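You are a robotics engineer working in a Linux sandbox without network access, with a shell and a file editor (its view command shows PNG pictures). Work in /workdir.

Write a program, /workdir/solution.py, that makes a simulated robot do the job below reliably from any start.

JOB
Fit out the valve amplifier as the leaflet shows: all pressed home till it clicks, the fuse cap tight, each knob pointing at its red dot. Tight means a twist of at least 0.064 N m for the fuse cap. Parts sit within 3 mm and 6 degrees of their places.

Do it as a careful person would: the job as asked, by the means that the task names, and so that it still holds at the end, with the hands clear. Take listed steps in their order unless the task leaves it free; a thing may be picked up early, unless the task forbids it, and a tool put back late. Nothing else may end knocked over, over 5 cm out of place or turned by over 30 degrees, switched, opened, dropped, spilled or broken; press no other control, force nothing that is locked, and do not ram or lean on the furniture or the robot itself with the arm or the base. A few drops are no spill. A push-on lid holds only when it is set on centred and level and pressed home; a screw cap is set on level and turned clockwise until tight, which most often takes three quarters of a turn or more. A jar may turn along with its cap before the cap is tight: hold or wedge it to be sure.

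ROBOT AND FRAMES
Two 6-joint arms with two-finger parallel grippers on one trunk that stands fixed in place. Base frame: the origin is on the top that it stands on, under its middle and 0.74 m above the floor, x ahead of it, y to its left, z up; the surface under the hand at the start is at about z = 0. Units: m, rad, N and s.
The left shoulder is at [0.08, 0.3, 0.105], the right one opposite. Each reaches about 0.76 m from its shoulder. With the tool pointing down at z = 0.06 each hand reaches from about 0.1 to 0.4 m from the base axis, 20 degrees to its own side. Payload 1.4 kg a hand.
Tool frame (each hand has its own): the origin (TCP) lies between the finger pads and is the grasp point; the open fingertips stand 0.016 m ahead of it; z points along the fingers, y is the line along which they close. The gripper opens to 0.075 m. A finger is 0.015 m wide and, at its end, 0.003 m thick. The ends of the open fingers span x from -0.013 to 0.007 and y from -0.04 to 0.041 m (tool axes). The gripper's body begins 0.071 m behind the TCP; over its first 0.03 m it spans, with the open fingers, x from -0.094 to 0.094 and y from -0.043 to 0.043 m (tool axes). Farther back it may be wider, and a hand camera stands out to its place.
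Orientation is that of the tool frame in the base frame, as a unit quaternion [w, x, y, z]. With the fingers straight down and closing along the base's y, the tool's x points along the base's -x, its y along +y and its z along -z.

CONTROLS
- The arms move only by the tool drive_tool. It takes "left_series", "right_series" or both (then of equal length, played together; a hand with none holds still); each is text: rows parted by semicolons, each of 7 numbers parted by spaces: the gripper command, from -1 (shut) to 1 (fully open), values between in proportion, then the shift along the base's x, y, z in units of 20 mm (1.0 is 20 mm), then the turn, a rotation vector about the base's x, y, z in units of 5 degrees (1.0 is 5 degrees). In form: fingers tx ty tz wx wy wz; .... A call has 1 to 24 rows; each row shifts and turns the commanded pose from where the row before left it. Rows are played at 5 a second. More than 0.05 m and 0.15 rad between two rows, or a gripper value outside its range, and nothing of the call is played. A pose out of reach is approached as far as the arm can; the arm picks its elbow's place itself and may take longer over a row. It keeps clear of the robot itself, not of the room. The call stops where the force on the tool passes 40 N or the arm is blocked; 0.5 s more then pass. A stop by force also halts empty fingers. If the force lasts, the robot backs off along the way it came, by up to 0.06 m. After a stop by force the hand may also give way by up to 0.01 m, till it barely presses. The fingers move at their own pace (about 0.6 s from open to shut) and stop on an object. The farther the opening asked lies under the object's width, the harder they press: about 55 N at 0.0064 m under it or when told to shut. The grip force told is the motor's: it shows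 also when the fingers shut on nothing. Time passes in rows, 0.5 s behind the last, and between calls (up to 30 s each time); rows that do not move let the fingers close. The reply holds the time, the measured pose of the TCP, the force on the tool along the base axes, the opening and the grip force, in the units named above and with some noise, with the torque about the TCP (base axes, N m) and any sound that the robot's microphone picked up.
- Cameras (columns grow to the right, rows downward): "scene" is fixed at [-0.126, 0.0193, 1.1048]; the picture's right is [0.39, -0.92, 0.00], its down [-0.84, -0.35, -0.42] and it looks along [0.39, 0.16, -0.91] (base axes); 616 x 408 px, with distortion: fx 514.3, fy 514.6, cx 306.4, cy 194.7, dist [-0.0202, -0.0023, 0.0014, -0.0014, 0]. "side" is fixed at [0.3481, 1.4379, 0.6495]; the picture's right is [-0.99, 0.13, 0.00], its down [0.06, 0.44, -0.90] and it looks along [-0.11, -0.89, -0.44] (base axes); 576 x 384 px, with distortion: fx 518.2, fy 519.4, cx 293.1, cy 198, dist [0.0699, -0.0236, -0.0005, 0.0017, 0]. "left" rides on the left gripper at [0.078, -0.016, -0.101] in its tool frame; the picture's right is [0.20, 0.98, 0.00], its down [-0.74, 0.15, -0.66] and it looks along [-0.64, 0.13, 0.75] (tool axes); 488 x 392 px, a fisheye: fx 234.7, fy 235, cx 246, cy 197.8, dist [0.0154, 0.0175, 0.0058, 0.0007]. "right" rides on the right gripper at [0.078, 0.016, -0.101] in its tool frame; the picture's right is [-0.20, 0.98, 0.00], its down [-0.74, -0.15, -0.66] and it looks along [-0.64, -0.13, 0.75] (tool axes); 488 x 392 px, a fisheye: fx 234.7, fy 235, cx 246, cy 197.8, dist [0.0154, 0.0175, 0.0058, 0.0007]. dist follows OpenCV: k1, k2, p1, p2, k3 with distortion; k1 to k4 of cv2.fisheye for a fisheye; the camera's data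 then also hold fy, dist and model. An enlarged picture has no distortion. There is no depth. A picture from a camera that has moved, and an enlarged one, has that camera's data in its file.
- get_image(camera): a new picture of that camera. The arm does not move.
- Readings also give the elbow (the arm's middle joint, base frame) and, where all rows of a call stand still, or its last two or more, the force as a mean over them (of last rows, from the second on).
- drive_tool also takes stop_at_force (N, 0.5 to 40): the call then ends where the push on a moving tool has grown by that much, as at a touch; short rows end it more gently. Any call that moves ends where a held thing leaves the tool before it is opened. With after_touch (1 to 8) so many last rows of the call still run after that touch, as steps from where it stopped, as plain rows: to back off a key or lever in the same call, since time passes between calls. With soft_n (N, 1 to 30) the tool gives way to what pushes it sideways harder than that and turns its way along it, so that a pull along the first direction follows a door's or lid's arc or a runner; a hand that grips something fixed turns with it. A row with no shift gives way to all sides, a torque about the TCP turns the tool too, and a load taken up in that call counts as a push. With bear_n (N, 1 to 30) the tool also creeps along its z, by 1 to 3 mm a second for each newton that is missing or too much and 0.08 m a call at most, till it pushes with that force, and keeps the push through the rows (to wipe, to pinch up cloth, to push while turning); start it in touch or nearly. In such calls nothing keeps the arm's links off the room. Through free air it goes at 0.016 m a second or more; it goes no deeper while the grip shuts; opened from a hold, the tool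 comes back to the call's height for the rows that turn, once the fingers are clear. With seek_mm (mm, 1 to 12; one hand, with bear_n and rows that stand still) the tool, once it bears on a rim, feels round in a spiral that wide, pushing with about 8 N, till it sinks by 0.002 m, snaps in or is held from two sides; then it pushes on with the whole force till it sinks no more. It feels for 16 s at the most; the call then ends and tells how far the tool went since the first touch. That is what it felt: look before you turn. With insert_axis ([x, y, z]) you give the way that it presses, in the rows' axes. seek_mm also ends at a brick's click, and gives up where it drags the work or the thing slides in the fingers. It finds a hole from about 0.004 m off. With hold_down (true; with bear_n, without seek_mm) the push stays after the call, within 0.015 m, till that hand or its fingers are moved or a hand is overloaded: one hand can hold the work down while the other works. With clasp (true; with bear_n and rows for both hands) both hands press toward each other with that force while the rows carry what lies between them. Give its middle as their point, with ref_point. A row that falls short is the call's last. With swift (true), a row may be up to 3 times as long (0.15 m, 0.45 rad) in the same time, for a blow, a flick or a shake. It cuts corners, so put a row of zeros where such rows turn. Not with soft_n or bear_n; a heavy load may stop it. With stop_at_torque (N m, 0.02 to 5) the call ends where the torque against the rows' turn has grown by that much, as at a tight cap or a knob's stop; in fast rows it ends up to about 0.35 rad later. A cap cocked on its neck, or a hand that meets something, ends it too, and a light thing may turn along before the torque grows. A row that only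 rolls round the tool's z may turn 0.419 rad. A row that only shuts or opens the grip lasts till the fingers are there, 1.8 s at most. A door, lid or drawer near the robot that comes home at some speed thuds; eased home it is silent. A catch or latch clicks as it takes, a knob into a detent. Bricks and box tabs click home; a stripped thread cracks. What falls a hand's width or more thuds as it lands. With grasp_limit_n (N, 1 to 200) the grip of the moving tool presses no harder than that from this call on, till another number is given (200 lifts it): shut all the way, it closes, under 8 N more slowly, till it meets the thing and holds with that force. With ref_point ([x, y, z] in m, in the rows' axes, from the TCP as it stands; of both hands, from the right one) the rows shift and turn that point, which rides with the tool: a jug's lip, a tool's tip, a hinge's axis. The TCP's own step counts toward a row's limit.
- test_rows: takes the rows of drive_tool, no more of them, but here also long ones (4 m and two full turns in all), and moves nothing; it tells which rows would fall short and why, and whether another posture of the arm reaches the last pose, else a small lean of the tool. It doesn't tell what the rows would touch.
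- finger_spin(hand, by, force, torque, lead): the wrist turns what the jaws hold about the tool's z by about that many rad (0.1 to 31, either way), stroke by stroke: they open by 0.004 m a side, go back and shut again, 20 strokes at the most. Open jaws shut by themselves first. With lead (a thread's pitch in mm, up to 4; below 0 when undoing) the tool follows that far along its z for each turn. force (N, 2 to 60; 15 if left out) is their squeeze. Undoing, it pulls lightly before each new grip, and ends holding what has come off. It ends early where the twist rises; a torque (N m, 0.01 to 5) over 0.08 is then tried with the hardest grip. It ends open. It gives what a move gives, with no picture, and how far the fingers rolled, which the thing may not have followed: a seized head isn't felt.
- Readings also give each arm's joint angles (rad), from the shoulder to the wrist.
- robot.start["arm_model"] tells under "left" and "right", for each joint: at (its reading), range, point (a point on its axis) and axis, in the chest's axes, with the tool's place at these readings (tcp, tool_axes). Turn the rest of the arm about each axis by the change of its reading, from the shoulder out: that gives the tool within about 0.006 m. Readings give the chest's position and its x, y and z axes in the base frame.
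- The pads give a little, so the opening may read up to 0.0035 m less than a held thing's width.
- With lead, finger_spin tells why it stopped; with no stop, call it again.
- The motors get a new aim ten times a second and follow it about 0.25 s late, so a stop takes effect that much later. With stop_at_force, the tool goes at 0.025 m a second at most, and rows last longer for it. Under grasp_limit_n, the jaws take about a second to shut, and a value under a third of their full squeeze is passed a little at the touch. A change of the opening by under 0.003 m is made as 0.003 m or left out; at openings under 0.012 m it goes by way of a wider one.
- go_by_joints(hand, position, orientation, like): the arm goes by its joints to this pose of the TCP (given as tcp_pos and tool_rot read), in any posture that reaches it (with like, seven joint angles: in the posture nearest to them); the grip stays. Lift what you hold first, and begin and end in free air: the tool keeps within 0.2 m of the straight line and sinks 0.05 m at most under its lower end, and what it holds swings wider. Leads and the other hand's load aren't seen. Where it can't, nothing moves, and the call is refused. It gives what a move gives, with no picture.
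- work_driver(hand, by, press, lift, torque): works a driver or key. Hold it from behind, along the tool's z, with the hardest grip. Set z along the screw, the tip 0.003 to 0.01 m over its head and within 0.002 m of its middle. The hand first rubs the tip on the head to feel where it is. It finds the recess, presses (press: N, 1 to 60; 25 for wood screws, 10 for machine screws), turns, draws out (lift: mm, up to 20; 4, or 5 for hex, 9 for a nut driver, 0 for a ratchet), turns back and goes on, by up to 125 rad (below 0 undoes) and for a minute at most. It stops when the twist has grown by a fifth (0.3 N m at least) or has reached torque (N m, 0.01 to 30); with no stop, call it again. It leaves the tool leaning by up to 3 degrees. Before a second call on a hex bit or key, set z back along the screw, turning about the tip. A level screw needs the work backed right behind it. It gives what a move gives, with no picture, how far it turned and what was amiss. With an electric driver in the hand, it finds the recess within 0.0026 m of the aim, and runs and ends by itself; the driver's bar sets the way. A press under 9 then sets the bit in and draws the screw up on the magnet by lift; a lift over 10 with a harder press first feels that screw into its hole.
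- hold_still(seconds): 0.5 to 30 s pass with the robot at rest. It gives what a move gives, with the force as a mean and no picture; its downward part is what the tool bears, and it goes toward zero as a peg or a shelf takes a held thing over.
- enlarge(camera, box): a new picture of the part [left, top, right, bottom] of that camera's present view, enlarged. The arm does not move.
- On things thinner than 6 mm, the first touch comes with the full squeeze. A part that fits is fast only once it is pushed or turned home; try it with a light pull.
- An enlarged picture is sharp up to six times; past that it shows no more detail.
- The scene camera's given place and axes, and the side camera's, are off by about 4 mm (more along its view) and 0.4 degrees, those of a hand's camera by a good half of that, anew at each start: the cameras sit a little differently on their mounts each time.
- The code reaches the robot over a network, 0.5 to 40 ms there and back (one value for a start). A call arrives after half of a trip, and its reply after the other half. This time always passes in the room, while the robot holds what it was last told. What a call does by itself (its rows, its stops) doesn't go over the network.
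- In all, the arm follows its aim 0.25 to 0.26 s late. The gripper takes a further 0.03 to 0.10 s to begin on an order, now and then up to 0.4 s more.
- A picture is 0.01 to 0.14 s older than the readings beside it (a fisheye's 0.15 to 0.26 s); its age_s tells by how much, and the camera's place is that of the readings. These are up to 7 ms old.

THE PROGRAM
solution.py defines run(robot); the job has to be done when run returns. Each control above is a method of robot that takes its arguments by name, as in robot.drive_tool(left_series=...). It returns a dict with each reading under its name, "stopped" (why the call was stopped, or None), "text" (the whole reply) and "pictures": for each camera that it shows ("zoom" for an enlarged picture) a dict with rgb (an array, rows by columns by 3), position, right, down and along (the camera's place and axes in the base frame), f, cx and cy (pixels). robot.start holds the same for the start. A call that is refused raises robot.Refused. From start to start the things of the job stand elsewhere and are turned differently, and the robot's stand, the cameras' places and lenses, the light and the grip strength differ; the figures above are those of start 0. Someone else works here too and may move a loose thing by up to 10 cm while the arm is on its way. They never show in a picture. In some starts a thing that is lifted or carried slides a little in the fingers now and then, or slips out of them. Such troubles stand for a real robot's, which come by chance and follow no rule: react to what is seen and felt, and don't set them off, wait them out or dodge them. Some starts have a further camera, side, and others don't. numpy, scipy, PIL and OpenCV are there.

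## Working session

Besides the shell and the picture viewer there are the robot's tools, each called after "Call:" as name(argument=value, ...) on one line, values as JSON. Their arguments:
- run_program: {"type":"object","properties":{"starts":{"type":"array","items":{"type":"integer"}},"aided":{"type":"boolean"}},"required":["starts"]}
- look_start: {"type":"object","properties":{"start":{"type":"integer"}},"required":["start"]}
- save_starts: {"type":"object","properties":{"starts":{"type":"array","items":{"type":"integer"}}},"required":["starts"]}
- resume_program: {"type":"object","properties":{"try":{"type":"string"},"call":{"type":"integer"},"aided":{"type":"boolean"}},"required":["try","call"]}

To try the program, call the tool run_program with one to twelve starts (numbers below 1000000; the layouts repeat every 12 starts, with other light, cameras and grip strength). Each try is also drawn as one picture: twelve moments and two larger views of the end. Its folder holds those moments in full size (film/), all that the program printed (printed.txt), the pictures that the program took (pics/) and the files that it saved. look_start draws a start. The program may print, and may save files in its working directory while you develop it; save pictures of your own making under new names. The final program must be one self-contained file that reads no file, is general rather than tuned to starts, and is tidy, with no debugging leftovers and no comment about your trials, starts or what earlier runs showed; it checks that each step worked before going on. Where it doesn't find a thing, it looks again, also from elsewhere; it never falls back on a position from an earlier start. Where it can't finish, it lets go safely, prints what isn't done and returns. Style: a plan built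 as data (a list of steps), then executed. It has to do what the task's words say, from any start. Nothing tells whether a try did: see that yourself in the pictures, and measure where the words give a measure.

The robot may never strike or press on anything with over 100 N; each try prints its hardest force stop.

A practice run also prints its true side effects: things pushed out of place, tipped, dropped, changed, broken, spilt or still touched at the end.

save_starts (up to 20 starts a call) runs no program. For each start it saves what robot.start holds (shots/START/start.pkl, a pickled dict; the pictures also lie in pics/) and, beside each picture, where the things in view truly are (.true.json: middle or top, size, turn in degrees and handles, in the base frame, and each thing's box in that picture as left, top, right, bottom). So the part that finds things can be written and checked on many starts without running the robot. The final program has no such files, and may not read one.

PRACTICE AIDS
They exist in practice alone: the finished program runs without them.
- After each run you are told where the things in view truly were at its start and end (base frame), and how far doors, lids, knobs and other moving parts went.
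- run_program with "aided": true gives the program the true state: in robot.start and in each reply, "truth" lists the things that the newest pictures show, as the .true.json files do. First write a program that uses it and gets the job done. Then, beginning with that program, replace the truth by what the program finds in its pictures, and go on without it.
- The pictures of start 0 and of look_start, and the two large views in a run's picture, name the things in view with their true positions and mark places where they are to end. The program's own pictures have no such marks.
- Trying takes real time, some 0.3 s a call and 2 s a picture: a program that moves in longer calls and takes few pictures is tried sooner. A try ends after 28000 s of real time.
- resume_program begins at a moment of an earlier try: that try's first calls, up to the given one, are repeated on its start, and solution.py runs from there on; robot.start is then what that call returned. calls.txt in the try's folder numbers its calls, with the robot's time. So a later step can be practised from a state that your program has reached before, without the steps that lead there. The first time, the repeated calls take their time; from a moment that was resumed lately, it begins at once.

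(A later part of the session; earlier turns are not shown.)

```bash
cd /workdir && cat src/f_arm.py src/g_bench.py
```

```text
# ---------------------------------------------------------------- driving an arm

OPEN = 0.075
REST_SIZES = np.r_[[1.2 * MM] * 3, [0.5 * DEG] * 3]
ERROR_MEAN = np.r_[np.zeros(6), 0, 0.017, 0.023, 0.008, 0, 0, 0.005, 0, 0.001, 0, -0.9 * DEG, 0, np.zeros(6)]
ERROR_SIZES = np.r_[np.array([0.4, 0.7, 1.3, 1.6, 2.0, 2.0]) * DEG, 0, 0.008, 0.01, 0.01, 0.01, 0,
                    [20 * MM] * 3, [0.5 * DEG] * 3, REST_SIZES]


class Failure(Exception):
    """A step that did not work out."""


class Arm:
    """One arm. Postures are in joint readings; tool poses are true ones, as far as the belief knows them."""

    def __init__(self, robot, side, belief):
        self.robot, self.side, self.belief = robot, side, belief
        self.sign = 1 if side == "left" else -1
        self.base = np.array([0.06, 0.3 * self.sign, 0.105])
        self.mount = camera_mount(side)
        self.mount_spread = np.diag(np.r_[2.3 * MM, 2.3 * MM, 4.5 * MM, [0.25 * DEG] * 3] ** 2)
        self.opening, self.q = OPEN, None
        belief.set(side, ERROR_MEAN, ERROR_SIZES)
        self.read(robot.start)
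        self.trust_start()

    def trust_start(self):
        """At the start the TCP's place is read well, though its axes are not."""
        def place(error):
            return frame(p=true_tool(self.base, self.q, error)[:3, 3])
        expected, _, before = self.belief.expect(place, [self.side])
        gain = before @ np.linalg.inv(before + (3 * MM) ** 2 * np.eye(6))
        step = gain @ twist(inv(expected) @ frame(p=self.reading[:3, 3]))
        self.belief.correct(place, [self.side], expected @ nudge(step), before - gain @ before)

    def read(self, reply):
        w, x, y, z = reply[self.side + "_tool_rot"]
        self.reading = frame(Rotation.from_quat([x, y, z, w]).as_matrix(), reply[self.side + "_tcp_pos"])
        self.width = reply[self.side + "_gripper_width"]
        self.force = np.array(reply[self.side + "_contact_force"])
        before, self.q = self.q, solve(self.base, self.reading)
        if before is not None:
            keep = np.exp(-0.03 - norm(self.q - before) / 0.8)
            self.belief.fade(self.belief.index[self.side][-6:], keep, REST_SIZES)
        return reply

    @property
    def tool(self):
        return self.tool_at(self.q)

    def tool_at(self, q):
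        return true_tool(self.base, q, self.belief[self.side])

    def posture_for(self, tool):
        return read_posture(self.base, tool, self.belief[self.side])

    def drive(self, steps, **options):
        """Plays steps of (shift, rotation vector) in the base's axes."""
        grip = np.clip(2 * self.opening / OPEN - 1, -1, 1)
        rows = [" ".join(f"{v:.4f}" for v in (grip, *step[:3] / 0.02, *step[3:] / (5 * DEG))) for step in np.array(steps)]
        return self.read(self.robot.drive_tool(**{self.side + "_series": ";".join(rows)}, **options))

    def wait(self, rows=1, **options):
        return self.drive(np.zeros((rows, 6)), **options)

    def set_opening(self, opening, **options):
        self.opening = opening
        return self.wait(2, **options)

    def follow(self, readings, **options):
        steps = [np.r_[B[:3, 3] - A[:3, 3], rotvec(B[:3, :3] @ A[:3, :3].T)]
                 for A, B in zip([self.reading, *readings], readings)]
        for k in range(0, len(steps), 24):
            reply = self.drive(steps[k:k + 24], **options)
            if reply["stopped"]:
                break
        return reply

    def glide(self, *postures):
        """Goes through the postures, straight in the joints."""
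        readings = []
        for a, b in zip([self.q, *postures], postures):
            for count in itertools.count(1):
                poses = chain(self.base, np.linspace(a, b, count + 1))[-1]
                turned = norm(rotvec(poses[1:, :3, :3] @ poses[:-1, :3, :3].transpose(0, 2, 1)))
                if turned.max() < 0.12 and norm(np.diff(poses[:, :3, 3], axis=0)).max() < 0.03:
                    break
            readings += list(poses[1:])
        return self.follow(readings)

    def slide(self, tool, pace=0.012, **options):
        """Goes straight to a tool pose."""
        q = self.posture_for(tool)
        if slack(q) < -0.05:
            raise Failure("a pose is out of reach")
        goal = chain(self.base, q)[-1]
        way, turned = goal[:3, 3] - self.reading[:3, 3], rotvec(goal[:3, :3] @ self.reading[:3, :3].T)
        count = int(max(norm(way) / pace, norm(turned) / 0.08)) + 1
        return self.follow([frame(rotmat(turned * k) @ self.reading[:3, :3], self.reading[:3, 3] + way * k)
                            for k in np.arange(1, count + 1) / count], **options)

    def reach(self, tool, near=0.6 * MM, tries=4):
        """Goes to a tool pose and makes up for the joints' friction."""
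        for _ in range(tries):
            self.slide(tool)
            miss = twist(inv(self.tool) @ tool)
            if norm(miss[:3]) < near and norm(miss[3:]) < near / 0.05:
                break

    def wide_picture(self):
        return Picture(self.robot.get_image(camera=self.side)["pictures"][self.side])

    def close_up(self, wide, points, least=80):
        """An enlarged picture of the part of the view that holds these points (camera's frame)."""
        pixels = wide.project(points)
        low, high = pixels.min(0), pixels.max(0)
        half = np.clip((high - low).max() / 2 + 8, least / 2, 100)
        middle = np.clip((low + high) / 2, half + 1, np.array([wide.width, wide.height]) - half - 1)
        box = [int(v) for v in (*middle - half, *middle + half)]
        return Picture(self.robot.enlarge(camera=self.side, box=box)["pictures"]["zoom"])

    def find_mount(self):
        """Refines where the camera sits on the hand from how it sees the empty fingers."""
        shape, prior = hand_shape(self.width), inv(self.mount)
        wide = self.wide_picture()
        close = self.close_up(wide, apply(prior, shape.creases[:, 0]))
        carry = carry_spread(self.mount)
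        fit = fit_shape([close, wide], shape, prior, carry @ self.mount_spread @ carry.T)
        if fit.share > 0.4:
            self.mount, carry = inv(fit.pose), carry_spread(fit.pose)
            self.mount_spread = carry @ fit.spread @ carry.T + np.diag(np.r_[[0.2 * MM] * 3, 0, 0, 0] ** 2)
        return fit.share > 0.4


# ---------------------------------------------------------------- what stands on the table

class Part:
    """A part of the kit, with its pose on the body that it rests on or in the hand that holds it."""

    def __init__(self, part_kind, parent, pose):
        self.kind, self.parent, self.pose, self.spread = part_kind, parent, pose, None


class Bench:
    def __init__(self, belief):
        self.belief, self.bodies, self.parts = belief, [], []
        robot_feet = Shape().post(0, 0, 45, 0, 900).box(-2000, 2000, -2000, 2000, -100, 0)
        self.fixtures = [(robot_feet.post(60, 300, 55, 0, 150).post(60, -300, 55, 0, 150), frame())]

    def add(self, body, place, sizes):
        self.bodies.append(body)
        self.belief.set(body.name, place, sizes)

    def pose(self, body):
        return flat(*self.belief[body.name]) @ body.rest

    def pose_of(self, part):
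        return (part.parent.tool if isinstance(part.parent, Arm) else self.pose(part.parent)) @ part.pose

    def parts_on(self, parent, but=()):
        return [part for part in self.parts if part.parent is parent and part not in but]

    def solids(self, but=()):
        """Everything that a hand must keep off, as (shape, pose)."""
        found = list(self.fixtures)
        for body in self.bodies:
            shape = Shape().add(body.shape, frame())
            for part in self.parts_on(body, but):
                shape.add(bulk(part.kind), part.pose)
            if len(shape.tubes) or shape.hulls:
                found.append((shape, self.pose(body)))
        return found

    def covers(self, arm, but=()):
        """What may hide things from a hand's camera, as (shape, pose in the camera's frame, margin)."""
        back = inv(arm.tool @ arm.mount)
        found = [(hand_solid(arm.width), inv(arm.mount), MM)]
        found += [(bulk(part.kind), inv(arm.mount) @ part.pose, MM) for part in self.parts_on(arm, but)]
        for body in self.bodies:
            if body not in but:
                found.append((body.shape, back @ self.pose(body), 2 * MM))
                found += [(bulk(part.kind), back @ self.pose_of(part), MM) for part in self.parts_on(body, but)]
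        return found

    def sight(self, arm, body, pictures, doubt=()):
        """Finds a body with the parts on it in a hand's pictures, and learns from it where both are."""
        def model(error, place):
            return inv(true_tool(arm.base, arm.q, error) @ arm.mount) @ flat(*place) @ body.rest

        names, shape = [arm.side, body.name], Shape().add(body.shape, frame())
        for part in self.parts_on(body, doubt):
            shape.add(part.kind.shape, part.pose)
        prior, _, spread = self.belief.expect(model, names)
        fit = fit_shape(pictures, shape, prior, spread, self.covers(arm, [body]))
        if fit.share > 0.3:
            self.belief.correct(model, names, fit.pose, fit.spread)
        return fit.share > 0.3


def clearances(arm, postures, balls, solids):
    """For each posture and each solid, the least distance from the hand and forearm to it."""
    frames = chain(arm.base, postures)
    tools = arm.tool_at(postures)
    points = np.einsum("nij,pj->npi", tools[:, :3, :3], balls[:, :3]) + tools[:, None, :3, 3]
    elbow, wrist, knuckle = (F[:, :3, 3] for F in frames[2:5])
    links = np.stack([knuckle, wrist, (2 * wrist + elbow) / 3, (wrist + 2 * elbow) / 3], 1)
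    points, radii = np.concatenate([points, links], 1), np.r_[balls[:, 3], [0.055] * 4]
    return np.concatenate([(shape.gaps(apply(inv(pose), points.reshape(-1, 3))).reshape(-1, *points.shape[:2])
                            - radii).min(2) for shape, pose in solids]).T


def crowding(gaps, wanted):
    return (np.maximum(1 - gaps / wanted, 0) ** 2).sum(-1)


HIGH_POSTURES = [(-0.2, 1.35, 1.45), (-0.7, 1.7, 1.45), (-0.5, 1.0, 1.45)]


def route(arm, goal, balls, solids):
    """Postures that lead to goal: as short a way as keeps well off everything."""
    def raised(q, high, share):
        return np.r_[q[0], q[1:4] + share * (np.array(high) - q[1:4]), q[4:]]

    ways = [[goal]]
    for high, share in itertools.product(HIGH_POSTURES, (0.35, 0.7, 1.0)):
        ways.append([raised(arm.q, high, share), raised(goal, high, share), goal])
    best, least = None, np.inf
    for way in ways:
        legs = list(zip([arm.q, *way], way))
        length = sum(abs(b - a).max() for a, b in legs)
        if length < least:
            path = np.concatenate([np.linspace(a, b, int(abs(b - a).max() / 0.05) + 2) for a, b in legs])
            gaps = clearances(arm, path, balls, solids)
            cost = length + 3 * crowding(gaps, 0.03).sum()
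            if cost < least and gaps.min() > min(3 * MM, gaps[[0, -1]].min() - MM):
                best, least = way, cost
    if best is None:
        raise Failure("no free way")
    return best


def outlook(arm, tools, points):
    """How well the camera sees these points beside the fingers, from 0 to about 1, for each tool pose."""
    local = np.einsum("nji,npj->npi", tools[:, :3, :3], points - tools[:, None, :3, 3])
    rays = unit(local - arm.mount[:3, 3])
    across, down, _ = np.moveaxis(rays @ arm.mount[:3, :3], -1, 0)
    tips = arm.mount[:3, 3] + rays * (0.11 / np.maximum(rays[..., 2:], 0.05))
    free = (tips[..., 0] > 0.008) | ((abs(tips[..., 1]) > 0.04) & (tips[..., 0] > -0.05))
    return np.sqrt((free & (abs(across) < 0.75) & (abs(down) < 0.66)).mean(1))


def rate(arm, tools, lifts, opening, solids, landmarks):
    """A cost for working at each tool pose and at these shifts from it; infinite where it can't be done."""
    postures = np.stack([arm.posture_for(frame(p=lift) @ tools) for lift in lifts], 1)
    room = slack(postures).min(1)
    cost, good = np.full(len(tools), np.inf), np.flatnonzero(room > 0.03)
    if len(good):
        gaps = clearances(arm, postures[good].reshape(-1, 6), hand_balls(opening), solids)
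        gaps = gaps.reshape(len(good), len(lifts), -1).min(1)
        cost[good] = (4 * crowding(gaps, 0.016) + 3 * np.maximum(1 - room[good] / 0.2, 0) ** 2
                      + 0.1 * postures[good, 0, 5] ** 2 + 0.3 * np.maximum(postures[good, 0, 1] - 0.5, 0)
                      + 1.5 * (1 - outlook(arm, tools[good], landmarks)) + np.where(gaps.min(1) < MM, np.inf, 0))
    return cost
```

```bash
cd /workdir && cat src/h_job.py dev/hooks.py dev/x2.py
```

```text
# ---------------------------------------------------------------- the work

Step = namedtuple("Step", "label kind seat")
Way = namedtuple("Way", "cost arm part grasp setting")
YAWS = np.arange(24) * 15 * DEG
LEANS = np.array([-20, -10, 0, 10, 20, 30]) * DEG
PLAY = 0.014


def seat(place, z):
    return shift(place[0] * MM, place[1] * MM, z * MM)


PLAN = [
    Step("first output valve", OUTPUT, seat(OCTAL_SOCKETS[0], 11.05)),
    Step("second output valve", OUTPUT, seat(OCTAL_SOCKETS[1], 11.05)),
    Step("rectifier valve", RECTIFIER, seat(OCTAL_SOCKETS[2], 11.05)),
    Step("preamp valve V1", PREAMP, seat(NOVAL_SOCKETS[0], 11.34)),
    Step("preamp valve V2", PREAMP, seat(NOVAL_SOCKETS[1], 11.34)),
    Step("shield over V1", SHIELD, seat(NOVAL_SOCKETS[0], 1.7)),
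    Step("shield over V2", SHIELD, seat(NOVAL_SOCKETS[1], 1.7)),
    Step("fuse", FUSE, seat(FUSE_HOLDER, 0)),
    Step("fuse cap", CAP, seat(FUSE_HOLDER, 3)),
    Step("pilot lens", LENS, seat(LAMP, 2.65)),
    Step("volume knob", KNOB, seat(SHAFTS[0], 2.64)),
    Step("bass knob", KNOB, seat(SHAFTS[1], 2.64)),
    Step("treble knob", KNOB, seat(SHAFTS[2], 2.64)),
]


def above(pose, height):
    return shift(0, 0, height) @ pose


class Job:
    def __init__(self, robot):
        self.robot, self.belief = robot, Belief()
        self.arms = [Arm(robot, side, self.belief) for side in ("left", "right")]
        self.bench = Bench(self.belief)

    def balls(self, arm):
        held = [part_balls(part.kind, part.pose) for part in self.bench.parts_on(arm)]
        return np.concatenate([hand_balls(max(arm.opening, arm.width)), *held])

    def travel(self, arm, goal):
        if arm.glide(*route(arm, goal, self.balls(arm), self.bench.solids()))["stopped"]:
            raise Failure("the arm was stopped on its way")

    def park(self, arm):
        self.travel(arm, np.array([1.5 * arm.sign, -0.05, 1.25, 1.45, 0, 0]))

    def landmarks(self, body):
        points = body.shape.creases[:, 0]
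        return apply(self.bench.pose(body), points[::max(len(points) // 150, 1)])

    def clear_top(self, part_kind):
        """How far the hand must rise from its hold for the fingertips to stand well above the part."""
        return part_kind.high - part_kind.hold + 0.016 + 0.012

    def choose(self, step):
        """The best arm, part, grasp and setting-down for a step."""
        bench, part_kind, ways = self.bench, step.kind, []
        goal = bench.pose(CHASSIS) @ step.seat
        holds = frame(pointing(YAWS[:, None], LEANS), (0, 0, part_kind.hold))
        opening, top = part_kind.width + PLAY, self.clear_top(part_kind)
        for arm in self.arms:
            lifts = np.outer([0, part_kind.entry, max(part_kind.entry + 0.015, top)], UP)
            setting = rate(arm, goal @ holds.reshape(-1, 4, 4), lifts, opening, bench.solids(),
                           self.landmarks(CHASSIS)).reshape(holds.shape[:2])
            for part in bench.parts:
                if part.kind is part_kind and part.parent in (BLOCK, BOARD) and np.isfinite(setting).any():
                    taking = rate(arm, bench.pose_of(part) @ holds.reshape(-1, 4, 4), np.outer([0, top / 2, top], UP),
                                  opening, bench.solids([part]), self.landmarks(part.parent)).reshape(holds.shape[:2])
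                    cost = taking[:, None] + setting[None] + 3 * LEANS ** 2
                    if part_kind is KNOB:
                        cost[~np.eye(len(YAWS), dtype=bool)] = np.inf
                    i, j, k = np.unravel_index(np.argmin(cost), cost.shape)
                    ways.append(Way(cost[i, j, k], arm, part, holds[i, k], holds[j, k]))
        ways = [way for way in ways if np.isfinite(way.cost)]
        if not ways:
            raise Failure("no way to reach it")
        return min(ways, key=lambda way: way.cost)

    def pictures(self, arm, *spots):
        """A wide picture, and a close one of the spots: (part kind, pose in the base frame)."""
        arm.wait()
        wide, back = arm.wide_picture(), inv(arm.tool @ arm.mount)
        points = np.concatenate([part_balls(part_kind, back @ pose)[:, :3] for part_kind, pose in spots])
        return [wide, arm.close_up(wide, points)]

    def look(self, arm, body, *spots):
        pictures = self.pictures(arm, *spots)
        if not self.bench.sight(arm, body, pictures):
            raise Failure(f"the {body.name} is not where it was")
        return pictures

    def take(self, way):
        arm, part, bench = way.arm, way.part, self.bench
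        top = self.clear_top(part.kind)
        arm.opening = part.kind.width + PLAY
        self.travel(arm, arm.posture_for(above(bench.pose_of(part) @ way.grasp, top + 0.005)))
        for height in (top, top - 0.008, 0):
            self.look(arm, part.parent, (part.kind, bench.pose_of(part)))
            arm.reach(above(bench.pose_of(part) @ way.grasp, height))
        self.look(arm, part.parent, (part.kind, bench.pose_of(part)))
        arm.reach(bench.pose_of(part) @ way.grasp)
        arm.set_opening(0, grasp_limit_n=GRIP)
        arm.wait(2)
        if abs(arm.width - part.kind.width) > 0.005:
            raise Failure("the fingers missed it")
        part.parent, part.pose = arm, inv(arm.tool) @ bench.pose_of(part)
        part.pose[1, 3] = 0
        part.spread = np.diag(np.r_[1.0 * MM, 1.0 * MM, 0.5 * MM, 2 * DEG, 2 * DEG, 1 * DEG] ** 2)
        arm.slide(above(arm.tool, 0.015), pace=0.005)
        arm.slide(above(arm.tool, top - 0.015))

    def see_held(self, arm, part, pictures):
        fit = fit_shape(pictures[::-1], part.kind.shape, inv(arm.mount) @ part.pose, part.spread,
                        self.bench.covers(arm, [part, *self.bench.bodies]))
        part.pose = arm.mount @ fit.pose
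        return fit

    def aim(self, arm, part, goal, setting):
        """The tool pose that puts the held part at goal, turned about its axis as the setting has it."""
        if part.kind is KNOB:
            return goal @ inv(part.pose)
        axis, foot = part.pose[:3, 2], part.pose[:3, 3]
        R = (goal @ setting)[:3, :3]
        R = swing(R @ axis, goal[:3, 2]) @ R
        return frame(R, goal[:3, 3] - R @ foot)

    def bring(self, step, way):
        arm, part, bench = way.arm, way.part, self.bench

        def target(height):
            return self.aim(arm, part, above(bench.pose(CHASSIS) @ step.seat, part.kind.entry + height), way.setting)

        self.travel(arm, arm.posture_for(target(0.015)))
        for height in (0.012, 0.005, 0.003):
            pictures = self.look(arm, CHASSIS, (part.kind, bench.pose_of(part)))
            self.see_held(arm, part, pictures)
            arm.reach(target(height))


GRIP = 200

# ======== dev hooks
import pickle, time, os
np.set_printoptions(precision=2,suppress=True,linewidth=200)
LOG=[]; VERB=True
class Spy:
    def __init__(s,robot): s._r=robot; s.start=robot.start; s.Refused=robot.Refused; s.n=0; s.truth=list(robot.start.get('truth',[])); s.last_truth=[]
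    def __getattr__(s,name):
        f=getattr(s._r,name)
        def call(**k):
            r=f(**k); s.n+=1
            if 'truth' in r: s.last_truth=r['truth']
            ex=[l for l in r['text'].split('\n') if not l.startswith(('left_','right_','chest','time','left joints','right joints','Picture','picture','stops so far'))]
            if (ex and name not in('get_image','enlarge')) or r['stopped']: print(f'   !{s.n}',name,[e[:170] for e in ex])
            return r
        return call
def tw(T): d=twist(T); return f'{(d[:3]/MM).round(1)} {(d[3:]/DEG).round(1)}'
_fit=fit_shape
def fit_shape(pictures,shape,prior,spread,covers=(),**k):
    t=time.time(); f=_fit(pictures,shape,prior,spread,covers,**k)
    who=__import__('sys')._getframe(1).f_code.co_name
    LOG.append(dict(who=who,pics=[p.data for p in pictures],prior=prior,spread=spread,fit=tuple(f),n=SPY.n,shape=shape.__dict__,covers=[(c.__dict__,p,m) for c,p,m in covers],truth=SPY.last_truth))
    if VERB: print(f'     fit#{len(LOG)-1} {who} call {SPY.n} share {f.share:.2f} n {f.count} step {tw(inv(prior)@f.pose)} {time.time()-t:.1f}s')
    return f
def save_log():
    for l in LOG:
        for p in l['pics']:
            if 'rgb' in p and 'jpg' not in p: p['jpg']=cv2.imencode('.jpg',p['rgb'],[cv2.IMWRITE_JPEG_QUALITY,97,cv2.IMWRITE_JPEG_SAMPLING_FACTOR,cv2.IMWRITE_JPEG_SAMPLING_FACTOR_444])[1]
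    pickle.dump([{**l,'pics':[{k:v for k,v in p.items() if k!='rgb'} for p in l['pics']]} for l in LOG],open('log.pkl','wb'))
def true_survey(job,T):
    def find(n): return [t for t in T if n in t['name']]
    def fr(t): return flat(*t['centre'][:2],t['yaw']*DEG)
    rng=np.random.default_rng(0); b=job.bench
    for body,F in ((CHASSIS,fr(find('chassis')[0])),(BOARD,fr(find('fuse cap')[0])@shift(-0.058,0,0)),(BLOCK,fr(find('rectif')[0])@shift(-0.035,0,0))):
        b.add(body,np.r_[F[:2,3],yaw_of(F)],(6*MM,6*MM,1*DEG))
    b.fixtures.append((LEAFLET,fr(find('leaflet')[0]) if find('leaflet') else flat(0.55,-0.07,-90*DEG)))
    lying=[t for t in find('output') if t['centre'][2]<0.03]
    for k,(kd,body,*p) in enumerate(STOCK):
        if not (k==0 and lying): b.parts.append(Part(kd,body,shift(*np.array(p)*MM)))
    return lying
def show(job,arm,tag,name=None):
    r=arm.wait(3); s=arm.side
    print(f'  {tag}: call {SPY.n} tool {(arm.tool[:3,3]/MM).round(1)} F {r.get(s+"_mean force",r[s+"_contact_force"])} Tq {r[s+"_ft_torque"]} w {arm.width} ff {r[s+"_finger_force"]}')
def truth_in_chassis(name):
    T=SPY.last_truth; C=SPY.C
    for t in T:
        if name in t['name'] and 'chassis' not in t['name']:
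            p=apply(inv(C),t['centre'])/MM
            if norm(p[:2]-SPY.at[:2,3]/MM)<25: print('     truth',t['name'],p.round(1),'tilt',t.get('tilt'),'yaw',round(wrap(t['yaw']*DEG-yaw_of(C))/DEG),t.get('foot_top_z'))
def begin(robot):
    global SPY
    SPY=Spy(robot); job=Job(SPY)
    for a in job.arms:
        a.glide(np.r_[a.q[0],0,1.45,1.45,0,0]); a.glide(np.array([1.5*a.sign,-0.05,1.25,1.45,0,0]))
    r=SPY.get_image(camera='scene'); T=r['truth']+SPY.truth
    t=[t for t in T if 'chassis' in t['name']][0]; SPY.C=flat(*t['centre'][:2],t['yaw']*DEG)
    job.lying=true_survey(job,T)
    for a in job.arms:
        for w in (0.075,0.045):
            a.set_opening(w); a.wait(1); a.find_mount()
        print(a.side,'mount',((a.mount-camera_mount(a.side))[:3,3]/MM).round(1))
    return job
K=np.array([80,80,80,10,10,10.])
def jac(arm,q,p):
    F=chain(arm.base,q); ax=[f[:3,a] for f,(_,a) in zip(F,LINKS)]
    return np.array([np.r_[np.cross(a,p-f[:3,3]),a] for a,f in zip(ax,F)]).T
def run(robot):
    global VERB
    VERB=False; D=[]
    try:
        job=begin(robot)
        for step in (PLAN[1],PLAN[3],PLAN[9]):
            way=job.choose(step); SPY.at=step.seat
            arm,part=way.arm,way.part; s=arm.side
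            print('==',step.label,arm.side,round(way.cost,2),'lean',np.degrees(np.arccos(-way.grasp[2,2])).round(),'call',SPY.n)
            for a in job.arms:
                if a is not arm and abs(a.q[0]-1.5*a.sign)>0.1: job.park(a)
            job.take(way); job.bring(step,way); print('   in hand',tw(way.grasp@part.pose))
            def rel():
                P=inv(job.bench.pose(CHASSIS)@step.seat)@job.bench.pose_of(part); return f"{(P[:3,3]/MM).round(1)} tilt {(P[:2,2]/DEG).round(1)}"
            def state(tag):
                pics=job.look(arm,CHASSIS,(part.kind,job.bench.pose_of(part))); job.see_held(arm,part,pics)
                print('    part vs seat',tag,rel()); truth_in_chassis(part.kind.name.split()[-2 if 'valve' in part.kind.name else -1])
            state('hover')
            cmd=arm.reading.copy()
            def go(f):
                nonlocal cmd
                h=(inv(job.bench.pose(CHASSIS)@step.seat)@job.bench.pose_of(part))[2,3]
                q=arm.posture_for(job.aim(arm,part,above(job.bench.pose(CHASSIS)@step.seat,h),way.setting))
                q=q+jac(arm,q,chain(arm.base,q)[-1][:3,3])[:3].T@(0,0,-f)/K
                new=chain(arm.base,q)[-1]; d=np.r_[new[:3,3]-cmd[:3,3],rotvec(new[:3,:3]@cmd[:3,:3].T)]; cmd=new
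                n=int(norm(d[:3])/0.005)+1
                r=arm.drive([d/n]*n+[np.zeros(6)]*2)
                W=np.r_[r.get(s+'_mean force',r[s+'_contact_force']),r[s+'_ft_torque']]; tau=jac(arm,arm.q,arm.reading[:3,3]).T@W
                D.append((step.label,q,arm.q,tau)); print(f'  f {f}: call {SPY.n} {rel()} W {W} cmd-read {((new[:3,3]-arm.reading[:3,3])/MM).round(0)} dq {(q-arm.q)/DEG} tau {-tau} ff {r[s+"_finger_force"]}')
                return r
            for f in (1,2,3,4,6,8,10,12,14,16,18,20,22,24,26,28):
                r=go(f)
                if 'snap' in r['text'] or r['stopped']: break
            state('pressed')
            for f in (f*0.6,f*0.3,0,0): go(f)
            state('eased')
            arm.set_opening(part.kind.width+PLAY); arm.wait(1)
            part.parent,part.pose=CHASSIS,step.seat
            arm.slide(above(arm.tool,job.clear_top(part.kind)))
            job.look(arm,CHASSIS,(part.kind,job.bench.pose_of(part))); truth_in_chassis(part.kind.name.split()[0])
    finally: save_log(); pickle.dump(D,open('D.pkl','wb'))
```

View /workdir/start0/pics/000_scene.png

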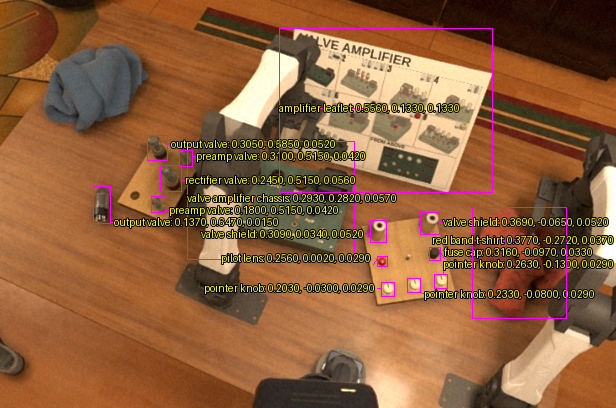

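```bash
cd /workdir && cat runs/012_start2/printed.txt | cut -c1-260 | head -90; cat dev/lib.py dev/truth.py dev/mont.py; python -c "
import json;d=json.load(open('shots/0/pics/000_scene.true.json'));
for t in (d if isinstance(d,list) else d.get('things',d)): print(t)"
```

```text
left mount [ 1.3  2.6 -0.6]
right mount [-0.2  3.6 -3.9]
== second output valve left 0.99 lean 20.0 call 21
   in hand [ 0.4 -0.6 -0.3] [-0.5 -0.3 -0. ]
    part vs seat hover [ 0.3  0.5 12.7] tilt [-0.1 -0. ]
     truth output valve [ -0.6  48.5 113. ] tilt 0 yaw -45 [0.07, 0.156]
  f 1: call 75 [-0.8 -1.4 10.2] tilt [0.1 0.3] W [-0.37  0.5  -0.83 -0.03 -0.03  0.02] cmd-read [-0.  0. -0.] dq [-0.05  0.29 -0.37  0.46 -0.08 -0.13] tau [-0.08 -0.24 -0.34 -0.13  0.02  0.01] ff 57.1
  f 2: call 76 [-0.7 -0.4  9.1] tilt [-0.1  0.3] W [-0.12 -0.25  1.8   0.03  0.   -0.01] cmd-read [-3.  1. -4.] dq [-0.19  0.41  0.32  0.4  -0.16 -0.15] tau [ 0.11  0.6   0.52  0.06 -0.01 -0.01] ff 56.9
  f 3: call 77 [-0.5 -0.8  8.2] tilt [-0.1  0.2] W [-0.07 -0.15  1.82 -0.03  0.02  0.03] cmd-read [-4.  2. -7.] dq [-0.1   0.82  0.35  0.73 -0.03 -0.08] tau [ 0.03  0.63  0.54  0.08 -0.04  0.05] ff 57.1
  f 4: call 78 [-0.5 -0.9  7.8] tilt [-0.   0.2] W [ 0.29 -0.08  3.84  0.01  0.    0.  ] cmd-read [ -5.   3. -10.] dq [-0.08  1.09  0.65  0.84  0.01 -0.19] tau [-0.04  1.32  1.17  0.2   0.06 -0.01] ff 57.3
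  f 6: call 79 [-0.6 -0.9  7.2] tilt [-0.   0.3] W [-0.44  0.27  4.74  0.01 -0.02 -0.08] cmd-read [ -8.   5. -15.] dq [-0.11  1.47  1.17  1.18  0.03 -0.33] tau [ 0.1   1.65  1.26  0.06  0.02 -0.09] ff 57.0
  f 8: call 80 [-0.2 -1.3  6.3] tilt [0.1 0.3] W [ 0.   -0.21  7.45  0.    0.05  0.03] cmd-read [-11.   8. -20.] dq [ 0.03  1.93  1.57  1.61  0.29 -0.11] tau [0.03 2.53 2.15 0.27 0.01 0.03] ff 57.2
  f 10: call 81 [-0.2 -1.6  4.9] tilt [0.1 0.3] W [-0.03  0.39  8.5   0.   -0.01  0.03] cmd-read [-14.  10. -24.] dq [ 0.05  2.49  1.79  2.17  0.39 -0.11] tau [-0.14  2.94  2.4   0.26  0.13  0.  ] ff 57.2
  f 12: call 82 [-0.  -1.8  4.4] tilt [-0.1  0.2] W [ 0.51  0.07 11.39 -0.01 -0.05  0.01] cmd-read [-17.  12. -30.] dq [ 0.01  3.23  2.09  2.69  0.31 -0.26] tau [-0.14  3.97  3.44  0.56  0.17 -0.02] ff 56.8
  f 14: call 83 [ 0.2 -2.2  3.9] tilt [-0.   0.2] W [ 0.25  0.51 13.07 -0.03 -0.01 -0.01] cmd-read [-20.  15. -34.] dq [ 0.13  3.72  2.51  3.07  0.56 -0.07] tau [-0.19  4.53  3.78  0.49  0.18 -0.04] ff 56.7
  f 16: call 84 [-0.5 -2.   3.4] tilt [-0.2  0.1] W [-0.5   0.41 15.16  0.   -0.06 -0.01] cmd-read [-24.  17. -39.] dq [-0.02  4.45  2.63  3.74  0.58 -0.12] tau [ 0.    5.27  4.29  0.47  0.15 -0.04] ff 56.9
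  f 18: call 85 [-0.5 -2.2  2.9] tilt [-0.   0.4] W [-0.65  0.72 16.77  0.01 -0.02  0.  ] cmd-read [-27.  19. -43.] dq [-0.04  4.59  3.53  3.67  0.62 -0.09] tau [-0.07  5.79  4.61  0.39  0.18 -0.04] ff 57.1
  f 20: call 86 [-1.  -2.3  1.9] tilt [-0.   0.5] W [-0.57  0.7  19.95 -0.03  0.01 -0.02] cmd-read [-31.  21. -47.] dq [-0.13  5.04  3.9   4.1   0.64 -0.19] tau [-0.06  6.89  5.54  0.52  0.15 -0.05] ff 57.6
   !87 drive_tool ['heard: snap']
  f 22: call 87 [-1.  -3.  -1.8] tilt [0.1 0.8] W [ 0.77 -0.31 20.25  0.13  0.11  0.04] cmd-read [-34.  24. -48.] dq [-0.09  5.25  4.1   4.68  0.71 -0.14] tau [-0.12  6.8   5.84  0.73  0.23 -0.02] ff 57.2
    part vs seat pressed [ 0.  -0.3  0.5] tilt [-0.4 -0.6]
     truth output valve [ -0.4  47.5 101. ] tilt 1 yaw -45 [0.057, 0.144]
  f 13.2: call 91 [0.5 1.1 1.2] tilt [-0.3 -0.6] W [-0.27  0.13 12.11  0.06  0.03 -0.01] cmd-read [-20.  14. -33.] dq [-0.03  3.71  2.18  3.13  0.55 -0.12] tau [ 0.03  4.12  3.34  0.29  0.1  -0.04] ff 56.8
  f 6.6: call 92 [0.7 1.6 1.7] tilt [-0.5 -0.7] W [ 0.81 -0.69  7.01  0.08  0.05 -0.01] cmd-read [-10.   7. -17.] dq [-0.07  2.13  0.72  2.14  0.22 -0.  ] tau [ 0.03  2.33  2.19  0.42  0.07 -0.02] ff 56.9
  f 0: call 93 [0.6 2.1 2.4] tilt [-0.5 -0.6] W [-0.43  0.9  -1.8   0.   -0.02 -0.01] cmd-read [-2.  1. -1.] dq [-0.13  0.4  -0.43  0.84 -0.06  0.09] tau [-0.16 -0.6  -0.73 -0.26  0.07 -0.04] ff 56.8
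  f 0: call 94 [0.6 2.1 2.4] tilt [-0.3 -0.4] W [-0.77  0.38 -1.5  -0.04 -0.08  0.04] cmd-read [-2.  1.  0.] dq [-0.13  0.1  -0.21  0.65 -0.08 -0.  ] tau [ 0.02 -0.43 -0.55 -0.17 -0.01  0.04] ff 56.7
    part vs seat eased [ 0.  -0.2  0.5] tilt [-0.1  0. ]
     truth output valve [ -0.4  47.5 100. ] tilt 0 yaw -45 [0.058, 0.143]
     truth output valve [ -0.4  47.5 100. ] tilt 0 yaw -45 [0.058, 0.143]
== preamp valve V1 left 1.81 lean 10.0 call 103
   in hand [ 0.  -0.5  1.4] [ 0.1  0.2 -0. ]
    part vs seat hover [ 0.5 -0.3  8.8] tilt [-0.1 -0.1]
     truth preamp valve [-131.   -35.9   98. ] tilt 0 yaw 15 [0.07, 0.127]
  f 1: call 158 [ 0.4 -0.3  8.7] tilt [-0.1 -0.1] W [-0.02 -0.59  0.34  0.02  0.02  0.  ] cmd-read [-0.  1. -1.] dq [ 0.05  0.3   0.02  0.05 -0.05  0.12] tau [ 0.14  0.05  0.1   0.01 -0.08  0.02] ff 56.5
  f 2: call 159 [ 0.3 -0.   8. ] tilt [ 0.  -0.1] W [ 0.03 -0.22  0.81  0.02 -0.03  0.01] cmd-read [-1.  1. -2.] dq [0.1  0.35 0.17 0.11 0.06 0.15] tau [ 0.04  0.2   0.25  0.04 -0.    0.02] ff 57.9
  f 3: call 160 [0.2 0.1 7. ] tilt [-0.1  0. ] W [ 0.39 -0.33  2.04  0.03 -0.01 -0.04] cmd-read [-2.  1. -3.] dq [-0.03  0.42  0.35  0.09 -0.12  0.03] tau [ 0.09  0.46  0.63  0.1  -0.01 -0.03] ff 59.6
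  f 4: call 161 [ 0.7 -0.2  6.2] tilt [0.  0.1] W [-0.08  0.02  2.83  0.02 -0.01  0.02] cmd-read [-2.  2. -5.] dq [ 0.16  0.59  0.56 -0.05  0.01  0.21] tau [-0.02  0.63  0.67 -0.04  0.02  0.01] ff 55.4
  f 6: call 162 [ 0.7 -0.1  5.7] tilt [0.  0.1] W [-0.23  0.08  4.76  0.03  0.01  0.02] cmd-read [-4.  2. -8.] dq [ 0.15  0.89  1.   -0.2  -0.01  0.19] tau [-0.02  1.04  1.08 -0.11  0.02  0.  ] ff 56.2
  f 8: call 163 [ 0.8 -0.2  5.3] tilt [ 0.  -0.1] W [0.29 0.02 7.   0.02 0.01 0.  ] cmd-read [ -5.   3. -10.] dq [ 0.21  1.34  1.25 -0.21  0.03  0.22] tau [-0.03  1.54  1.77  0.    0.03 -0.01] ff 56.2
  f 10: call 164 [ 0.6 -0.3  4.7] tilt [ 0.  -0.1] W [-0.45  0.16  8.77 -0.1  -0.01  0.01] cmd-read [ -6.   3. -13.] dq [ 0.16  1.67  1.55 -0.24  0.01  0.16] tau [-0.01  1.99  2.05 -0.14 -0.1   0.  ] ff 57.8
  f 12: call 165 [ 0.7 -0.4  3.7] tilt [-0.   0.2] W [ 0.13  0.19 10.36 -0.02 -0.01  0.  ] cmd-read [ -8.   4. -15.] dq [ 0.15  1.79  1.98 -0.41 -0.1   0.03] tau [-0.05  2.32  2.55 -0.05  0.01 -0.02] ff 56.3
  f 14: call 166 [ 0.7 -0.4  3. ] tilt [ 0.  -0.1] W [ 0.1   0.05 12.33 -0.06 -0.04  0.03] cmd-read [ -9.   4. -18.] dq [ 0.19  2.33  2.2  -0.38 -0.02  0.16] tau [-0.05  2.8   3.09 -0.01 -0.04  0.02] ff 56.6
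   !167 drive_tool ['heard: snap']
  f 16: call 167 [ 0.6 -0.5 -0.5] tilt [-0.1 -0.1] W [ 0.02  0.12 12.44  0.    0.01  0.02] cmd-read [-11.   4. -18.] dq [ 0.12  2.66  1.89  0.23 -0.16 -0.04] tau [-0.05  2.75  3.02 -0.1   0.   -0.  ] ff 59.7
    part vs seat pressed [-0.1  0.1  0.2] tilt [ 0.1 -0.1]
     truth preamp valve [-132.1  -35.1   90. ] tilt 0 yaw 15 [0.061, 0.118]
  f 9.6: call 171 [0.2 0.3 0.3] tilt [ 0.1 -0.1] W [ 0.46 -0.35  9.46 -0.16 -0.03  0.03] cmd-read [ -7.   3. -13.] dq [ 0.14  1.57  1.66 -0.33  0.08  0.15] tau [ 0.01  2.19  2.54  0.15 -0.18  0.06] ff 57.5
  f 4.8: call 172 [-0.1  0.4  0.5] tilt [ 0.1 -0.1] W [ 0.16  0.07  5.44  0.11 -0.01  0.04] cmd-read [-4.  1. -7.] dq [ 0.08  0.78  0.89 -0.18  0.13  0.13] tau [-0.07  1.18  1.34 -0.03  0.12  0.01] ff 56.5
  f 0: call 173 [0.5 0.5 0.7] tilt [ 0.2 -0.2] W [-0.17  0.45 -1.11  0.02  0.01  0.02] cmd-read [-0.  1. -0.] dq [ 0.25  0.07 -0.01  0.12  0.24  0.21] tau [-0.11 -0.27 -0.37 -0.08  0.08 -0.  ] ff 55.9
  f 0: call 174 [0.5 0.6 0.7] tilt [ 0.3 -0.3] W [ 0.24  0.33 -0.65 -0.09 -0.01  0.02] cmd-read [-0.  1. -0.] dq [ 0.33  0.12 -0.1   0.21  0.4   0.4 ] tau [-0.11 -0.1  -0.09  0.07 -0.01  0.02] ff 59.0
    part vs seat eased [-0.1  0.1  0.2] tilt [ 0.3 -0.2]
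     truth preamp valve [-132.1  -35.1   90. ] tilt 0 yaw 15 [0.061, 0.118]
     truth preamp valve [-132.1  -35.1   90. ] tilt 0 yaw 15 [0.061, 0.118]
== pilot lens right 7.03 lean 0.0 call 183
   in hand [0.5 0.5 0.3] [ 1.  -0.6 -0.4]
    part vs seat hover [ 0.6  0.6 11.5] tilt [-0.1  0.1]
     truth pilot lens [135.7 -51.4  79. ] tilt 1 yaw -15 [0.07, 0.088]
  f 1: call 238 [ 1.6 -0.2  8.6] tilt [-0.3  0.2] W [ 0.34  0.49  0.33 -0.02 -0.01 -0.02] cmd-read [0. 1. 1.] dq [ 0.1   0.05 -0.35  0.15 -0.01  0.01] tau [ 0.03  0.09  0.23  0.12 -0.03 -0.  ] ff 56.9
  f 2: call 239 [ 1.1 -0.4  4.3] tilt [-0.1  0.2] W [ 0.66  1.1   0.42 -0.01  0.01 -0.03] cmd-read [-0.  1.  1.] dq [ 0.09  0.36 -0.61  0.61  0.   -0.1 ] tau [ 0.03  0.14  0.44  0.29 -0.01  0.01] ff 57.4
  f 3: call 240 [ 1.1 -0.4  1.3] tilt [0.1 0.3] W [-0.14  0.35  3.41  0.   -0.02 -0.02] cmd-read [-1.  0. -2.] dq [ 0.16  0.73 -0.3   0.31  0.03 -0.06] tau [-0.07  0.99  0.86 -0.   -0.01 -0.03] ff 56.9
  f 4: call 241 [ 1.1 -0.1  1. ] tilt [0.2 0.2] W [ 0.09  0.29  4.37  0.01 -0.01 -0.04] cmd-read [-1.  0. -7.] dq [ 0.2   1.13  0.24 -0.27 -0.07 -0.04] tau [ 0.02  1.26  1.1  -0.   -0.05 -0.04] ff 56.4
  f 6: call 242 [ 0.8 -0.2  0.7] tilt [0.2 0.2] W [-0.32  0.56  6.36 -0.05  0.   -0.02] cmd-read [ -2.  -1. -10.] dq [ 0.18  1.49  0.63 -0.51 -0.23 -0.09] tau [-0.15  1.78  1.51 -0.09 -0.02 -0.04] ff 56.9
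  f 8: call 243 [ 0.7 -0.2  0.4] tilt [0.1 0.3] W [-0.48 -0.07  7.61 -0.05  0.02 -0.02] cmd-read [ -3.  -1. -14.] dq [ 0.18  1.78  1.1  -0.88 -0.38 -0.1 ] tau [-0.09  2.11  1.6  -0.28 -0.04 -0.06] ff 57.0
  f 10: call 244 [0.8 0.  0. ] tilt [0.  0.2] W [-0.74  0.12  9.83 -0.06  0.01 -0.01] cmd-read [ -4.  -2. -17.] dq [ 0.12  2.2   1.37 -1.11 -0.65  0.13] tau [-0.2   2.74  2.11 -0.32 -0.04 -0.07] ff 57.2
  f 12: call 245 [ 0.9 -0.2 -0.3] tilt [-0.   0.3] W [-0.46  0.19 11.99 -0.01 -0.02  0.  ] cmd-read [ -5.  -3. -20.] dq [ 0.16  2.54  1.8  -1.47 -0.68  0.15] tau [-0.15  3.41  2.72 -0.27 -0.1  -0.04] ff 57.0
   !246 drive_tool ['heard: snap']
  f 14: call 246 [ 0.7 -0.2 -1.3] tilt [-0.   0.3] W [-1.16  1.03 13.09 -0.08 -0.04 -0.01] cmd-read [ -6.  -4. -23.] dq [ 0.15  2.89  2.04 -1.57 -0.84  0.11] tau [-0.46  3.69  3.03 -0.24  0.01 -0.08] ff 57.2
    part vs seat pressed [0.6 0.2 0.4] tilt [-0.2 -0.2]
     truth pilot lens [135.7 -51.4  68. ] tilt 1 yaw -15 [0.059, 0.076]
  f 8.4: call 250 [0.6 0.4 0.8] tilt [-0.2 -0.3] W [-1.05  0.45  7.51 -0.02 -0.08 -0.02] cmd-read [ -4.  -2. -15.] dq [-0.12  1.75  1.38 -1.14 -0.95  0.03] tau [-0.33  2.16  1.7  -0.17  0.01 -0.07] ff 57.3
  f 4.2: call 251 [0.5 0.3 1.2] tilt [-0.1 -0.3] W [-0.64 -0.03  4.92 -0.04 -0.03  0.  ] cmd-read [-2. -1. -8.] dq [-0.14  1.02  0.56 -0.52 -0.65  0.14] tau [-0.16  1.37  1.01 -0.2  -0.02 -0.04] ff 57.3
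  f 0: call 252 [0.8 0.6 1.8] tilt [ 0.1 -0.3] W [-0.13  0.61  0.44 -0.1  -0.06  0.01] cmd-read [-0.  1. -1.] dq [ 0.    0.29 -0.23  0.1  -0.24  0.08] tau [-0.14  0.08  0.18  0.05 -0.04  0.01] ff 57.1
  f 0: call 253 [0.8 0.7 1.7] tilt [ 0.1 -0.3] W [-0.3   1.25  1.1  -0.1   0.    0.1 ] cmd-read [-0.  1.  0.] dq [ 0.03  0.27 -0.35  0.22 -0.23  0.1 ] tau [-0.38  0.25  0.43  0.12  0.09  0.09] ff 57.4
    part vs seat eased [0.7 0.2 0.5] tilt [-0.1 -0.1]
     truth pilot lens [135.7 -51.4  68. ] tilt 1 yaw -15 [0.059, 0.076]
     truth pilot lens [134.7 -51.6  68. ] tilt 0 yaw -15 [0.059, 0.076]
import glob,pickle,sys,time
for f in sorted(glob.glob('/workdir/src/[a-y]*.py')): exec(compile(open(f).read(),f,'exec'))
from mont import mont
np.set_printoptions(precision=4,suppress=True,linewidth=170)
def draw(pic,items,scale=1,gain=1.0):
    im=cv2.resize(np.clip(pic.rgb*float(gain),0,255).astype(np.uint8),None,fx=scale,fy=scale,interpolation=cv2.INTER_CUBIC)
    for k,(shape,pose,covers) in enumerate(items):
        e=visible_edges(pic,shape,pose,covers)
        for u,v in (e.pixels+0.5)*scale-0.5: cv2.circle(im,(int(u*8),int(v*8)),6,[(0,255,255),(255,0,255),(255,255,0),(0,255,0)][k%4],-1,cv2.LINE_AA,3)
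    return im
import json,glob
def things(s):
    T={}
    for f in sorted(glob.glob(f'/workdir/shots/{s}/pics/*.true.json')):
        for t in json.load(open(f))['things']:
            T[(t['name'],tuple(t['centre']))]=t
    return [T[k] for k in sorted(T)]
import numpy as np, cv2
def mont(ims,cols=4,out='/tmp/a.png',size=None,labels=None):
    if size: ims=[cv2.resize(i,size,interpolation=cv2.INTER_AREA) for i in ims]
    h=max(i.shape[0] for i in ims); w=max(i.shape[1] for i in ims); rows=(len(ims)+cols-1)//cols
    W=np.zeros((rows*h,cols*w,3),np.uint8)
    for k,i in enumerate(ims):
        if i.ndim==2: i=np.dstack([i]*3)
        y,x=k//cols*h,k%cols*w
        W[y:y+i.shape[0],x:x+i.shape[1]]=np.clip(i,0,255)
        if labels is not None: cv2.putText(W,str(labels[k]),(x+3,y+14),0,0.5,(0,255,255),1,cv2.LINE_AA)
    cv2.imwrite(out,W[:,:,::-1])
{'name': 'valve amplifier chassis', 'centre': [0.293, 0.282, 0.057], 'size': [0.34, 0.18, 0.114], 'yaw': -83.0, 'tilt': 0, 'foot_top_z': [0.0, 0.114], 'box': [187, 141, 354, 259]}
{'name': 'ceramic fuse', 'centre': [0.286, -0.048, 0.024], 'size': [0.006, 0.006, 0.032], 'yaw': -59.0, 'tilt': 0, 'foot_top_z': [0.008, 0.04]}
{'name': 'output valve', 'centre': [0.137, 0.647, 0.015], 'size': [0.032, 0.032, 0.085], 'yaw': -55.0, 'tilt': 91, 'foot_top_z': [-0.004, 0.035], 'box': [93, 186, 110, 223]}
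{'name': 'output valve', 'centre': [0.305, 0.585, 0.052], 'size': [0.032, 0.032, 0.085], 'yaw': -90.0, 'tilt': 0, 'foot_top_z': [0.01, 0.095], 'box': [147, 135, 167, 160]}
{'name': 'rectifier valve', 'centre': [0.245, 0.515, 0.056], 'size': [0.037, 0.037, 0.092], 'yaw': -90.0, 'tilt': 0, 'foot_top_z': [0.01, 0.102], 'box': [160, 165, 181, 191]}
{'name': 'preamp valve', 'centre': [0.18, 0.515, 0.042], 'size': [0.021, 0.021, 0.057], 'yaw': -90.0, 'tilt': 0, 'foot_top_z': [0.013, 0.07], 'box': [151, 196, 165, 212]}
{'name': 'valve shield', 'centre': [0.309, 0.034, 0.052], 'size': [0.028, 0.028, 0.064], 'yaw': -59.0, 'tilt': 0, 'foot_top_z': [0.02, 0.084], 'box': [370, 220, 386, 242]}
{'name': 'preamp valve', 'centre': [0.31, 0.515, 0.042], 'size': [0.021, 0.021, 0.057], 'yaw': -90.0, 'tilt': 0, 'foot_top_z': [0.013, 0.07], 'box': [179, 150, 192, 166]}
{'name': 'valve shield', 'centre': [0.369, -0.065, 0.052], 'size': [0.028, 0.028, 0.064], 'yaw': -59.0, 'tilt': 0, 'foot_top_z': [0.02, 0.084], 'box': [420, 212, 439, 234]}
{'name': 'pointer knob', 'centre': [0.203, -0.03, 0.029], 'size': [0.024, 0.024, 0.018], 'yaw': -59.0, 'tilt': 0, 'foot_top_z': [0.02, 0.038], 'box': [381, 282, 394, 296]}
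{'name': 'pointer knob', 'centre': [0.233, -0.08, 0.029], 'size': [0.024, 0.024, 0.018], 'yaw': -59.0, 'tilt': 0, 'foot_top_z': [0.02, 0.038], 'box': [407, 278, 420, 292]}
{'name': 'pointer knob', 'centre': [0.263, -0.13, 0.029], 'size': [0.024, 0.024, 0.018], 'yaw': -59.0, 'tilt': 0, 'foot_top_z': [0.02, 0.038], 'box': [434, 274, 447, 288]}
{'name': 'fuse cap', 'centre': [0.316, -0.097, 0.033], 'size': [0.021, 0.021, 0.025], 'yaw': -59.0, 'tilt': 0, 'foot_top_z': [0.02, 0.045], 'box': [429, 247, 440, 260]}
{'name': 'pilot lens', 'centre': [0.256, 0.002, 0.029], 'size': [0.018, 0.018, 0.017], 'yaw': -59.0, 'tilt': 0, 'foot_top_z': [0.02, 0.037], 'box': [377, 256, 387, 266]}
{'name': 'red band t-shirt', 'centre': [0.377, -0.272, 0.037], 'corners': [[0.417, -0.176, 0.07], [0.251, -0.286, 0.005], [0.345, -0.384, 0.003], [0.459, -0.263, 0.067]], 'top_z': 0.105, 'own_corners': [[0.436, -0.247, 0.001], [0.386, -0.294, 0.001], [0.271, -0.261, 0.006], [0.351, -0.232, 0.001]], 'lies_open': 0.17, 'neck': [0.363, -0.255, 0.073], 'box': [472, 207, 566, 318]}
{'name': 'amplifier leaflet', 'centre': [0.556, 0.133, 0.133], 'size': [0.42, 0.193, 0.265], 'yaw': -84.0, 'tilt': 0, 'foot_top_z': [0.0, 0.265], 'box': [279, 28, 492, 192]}
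```

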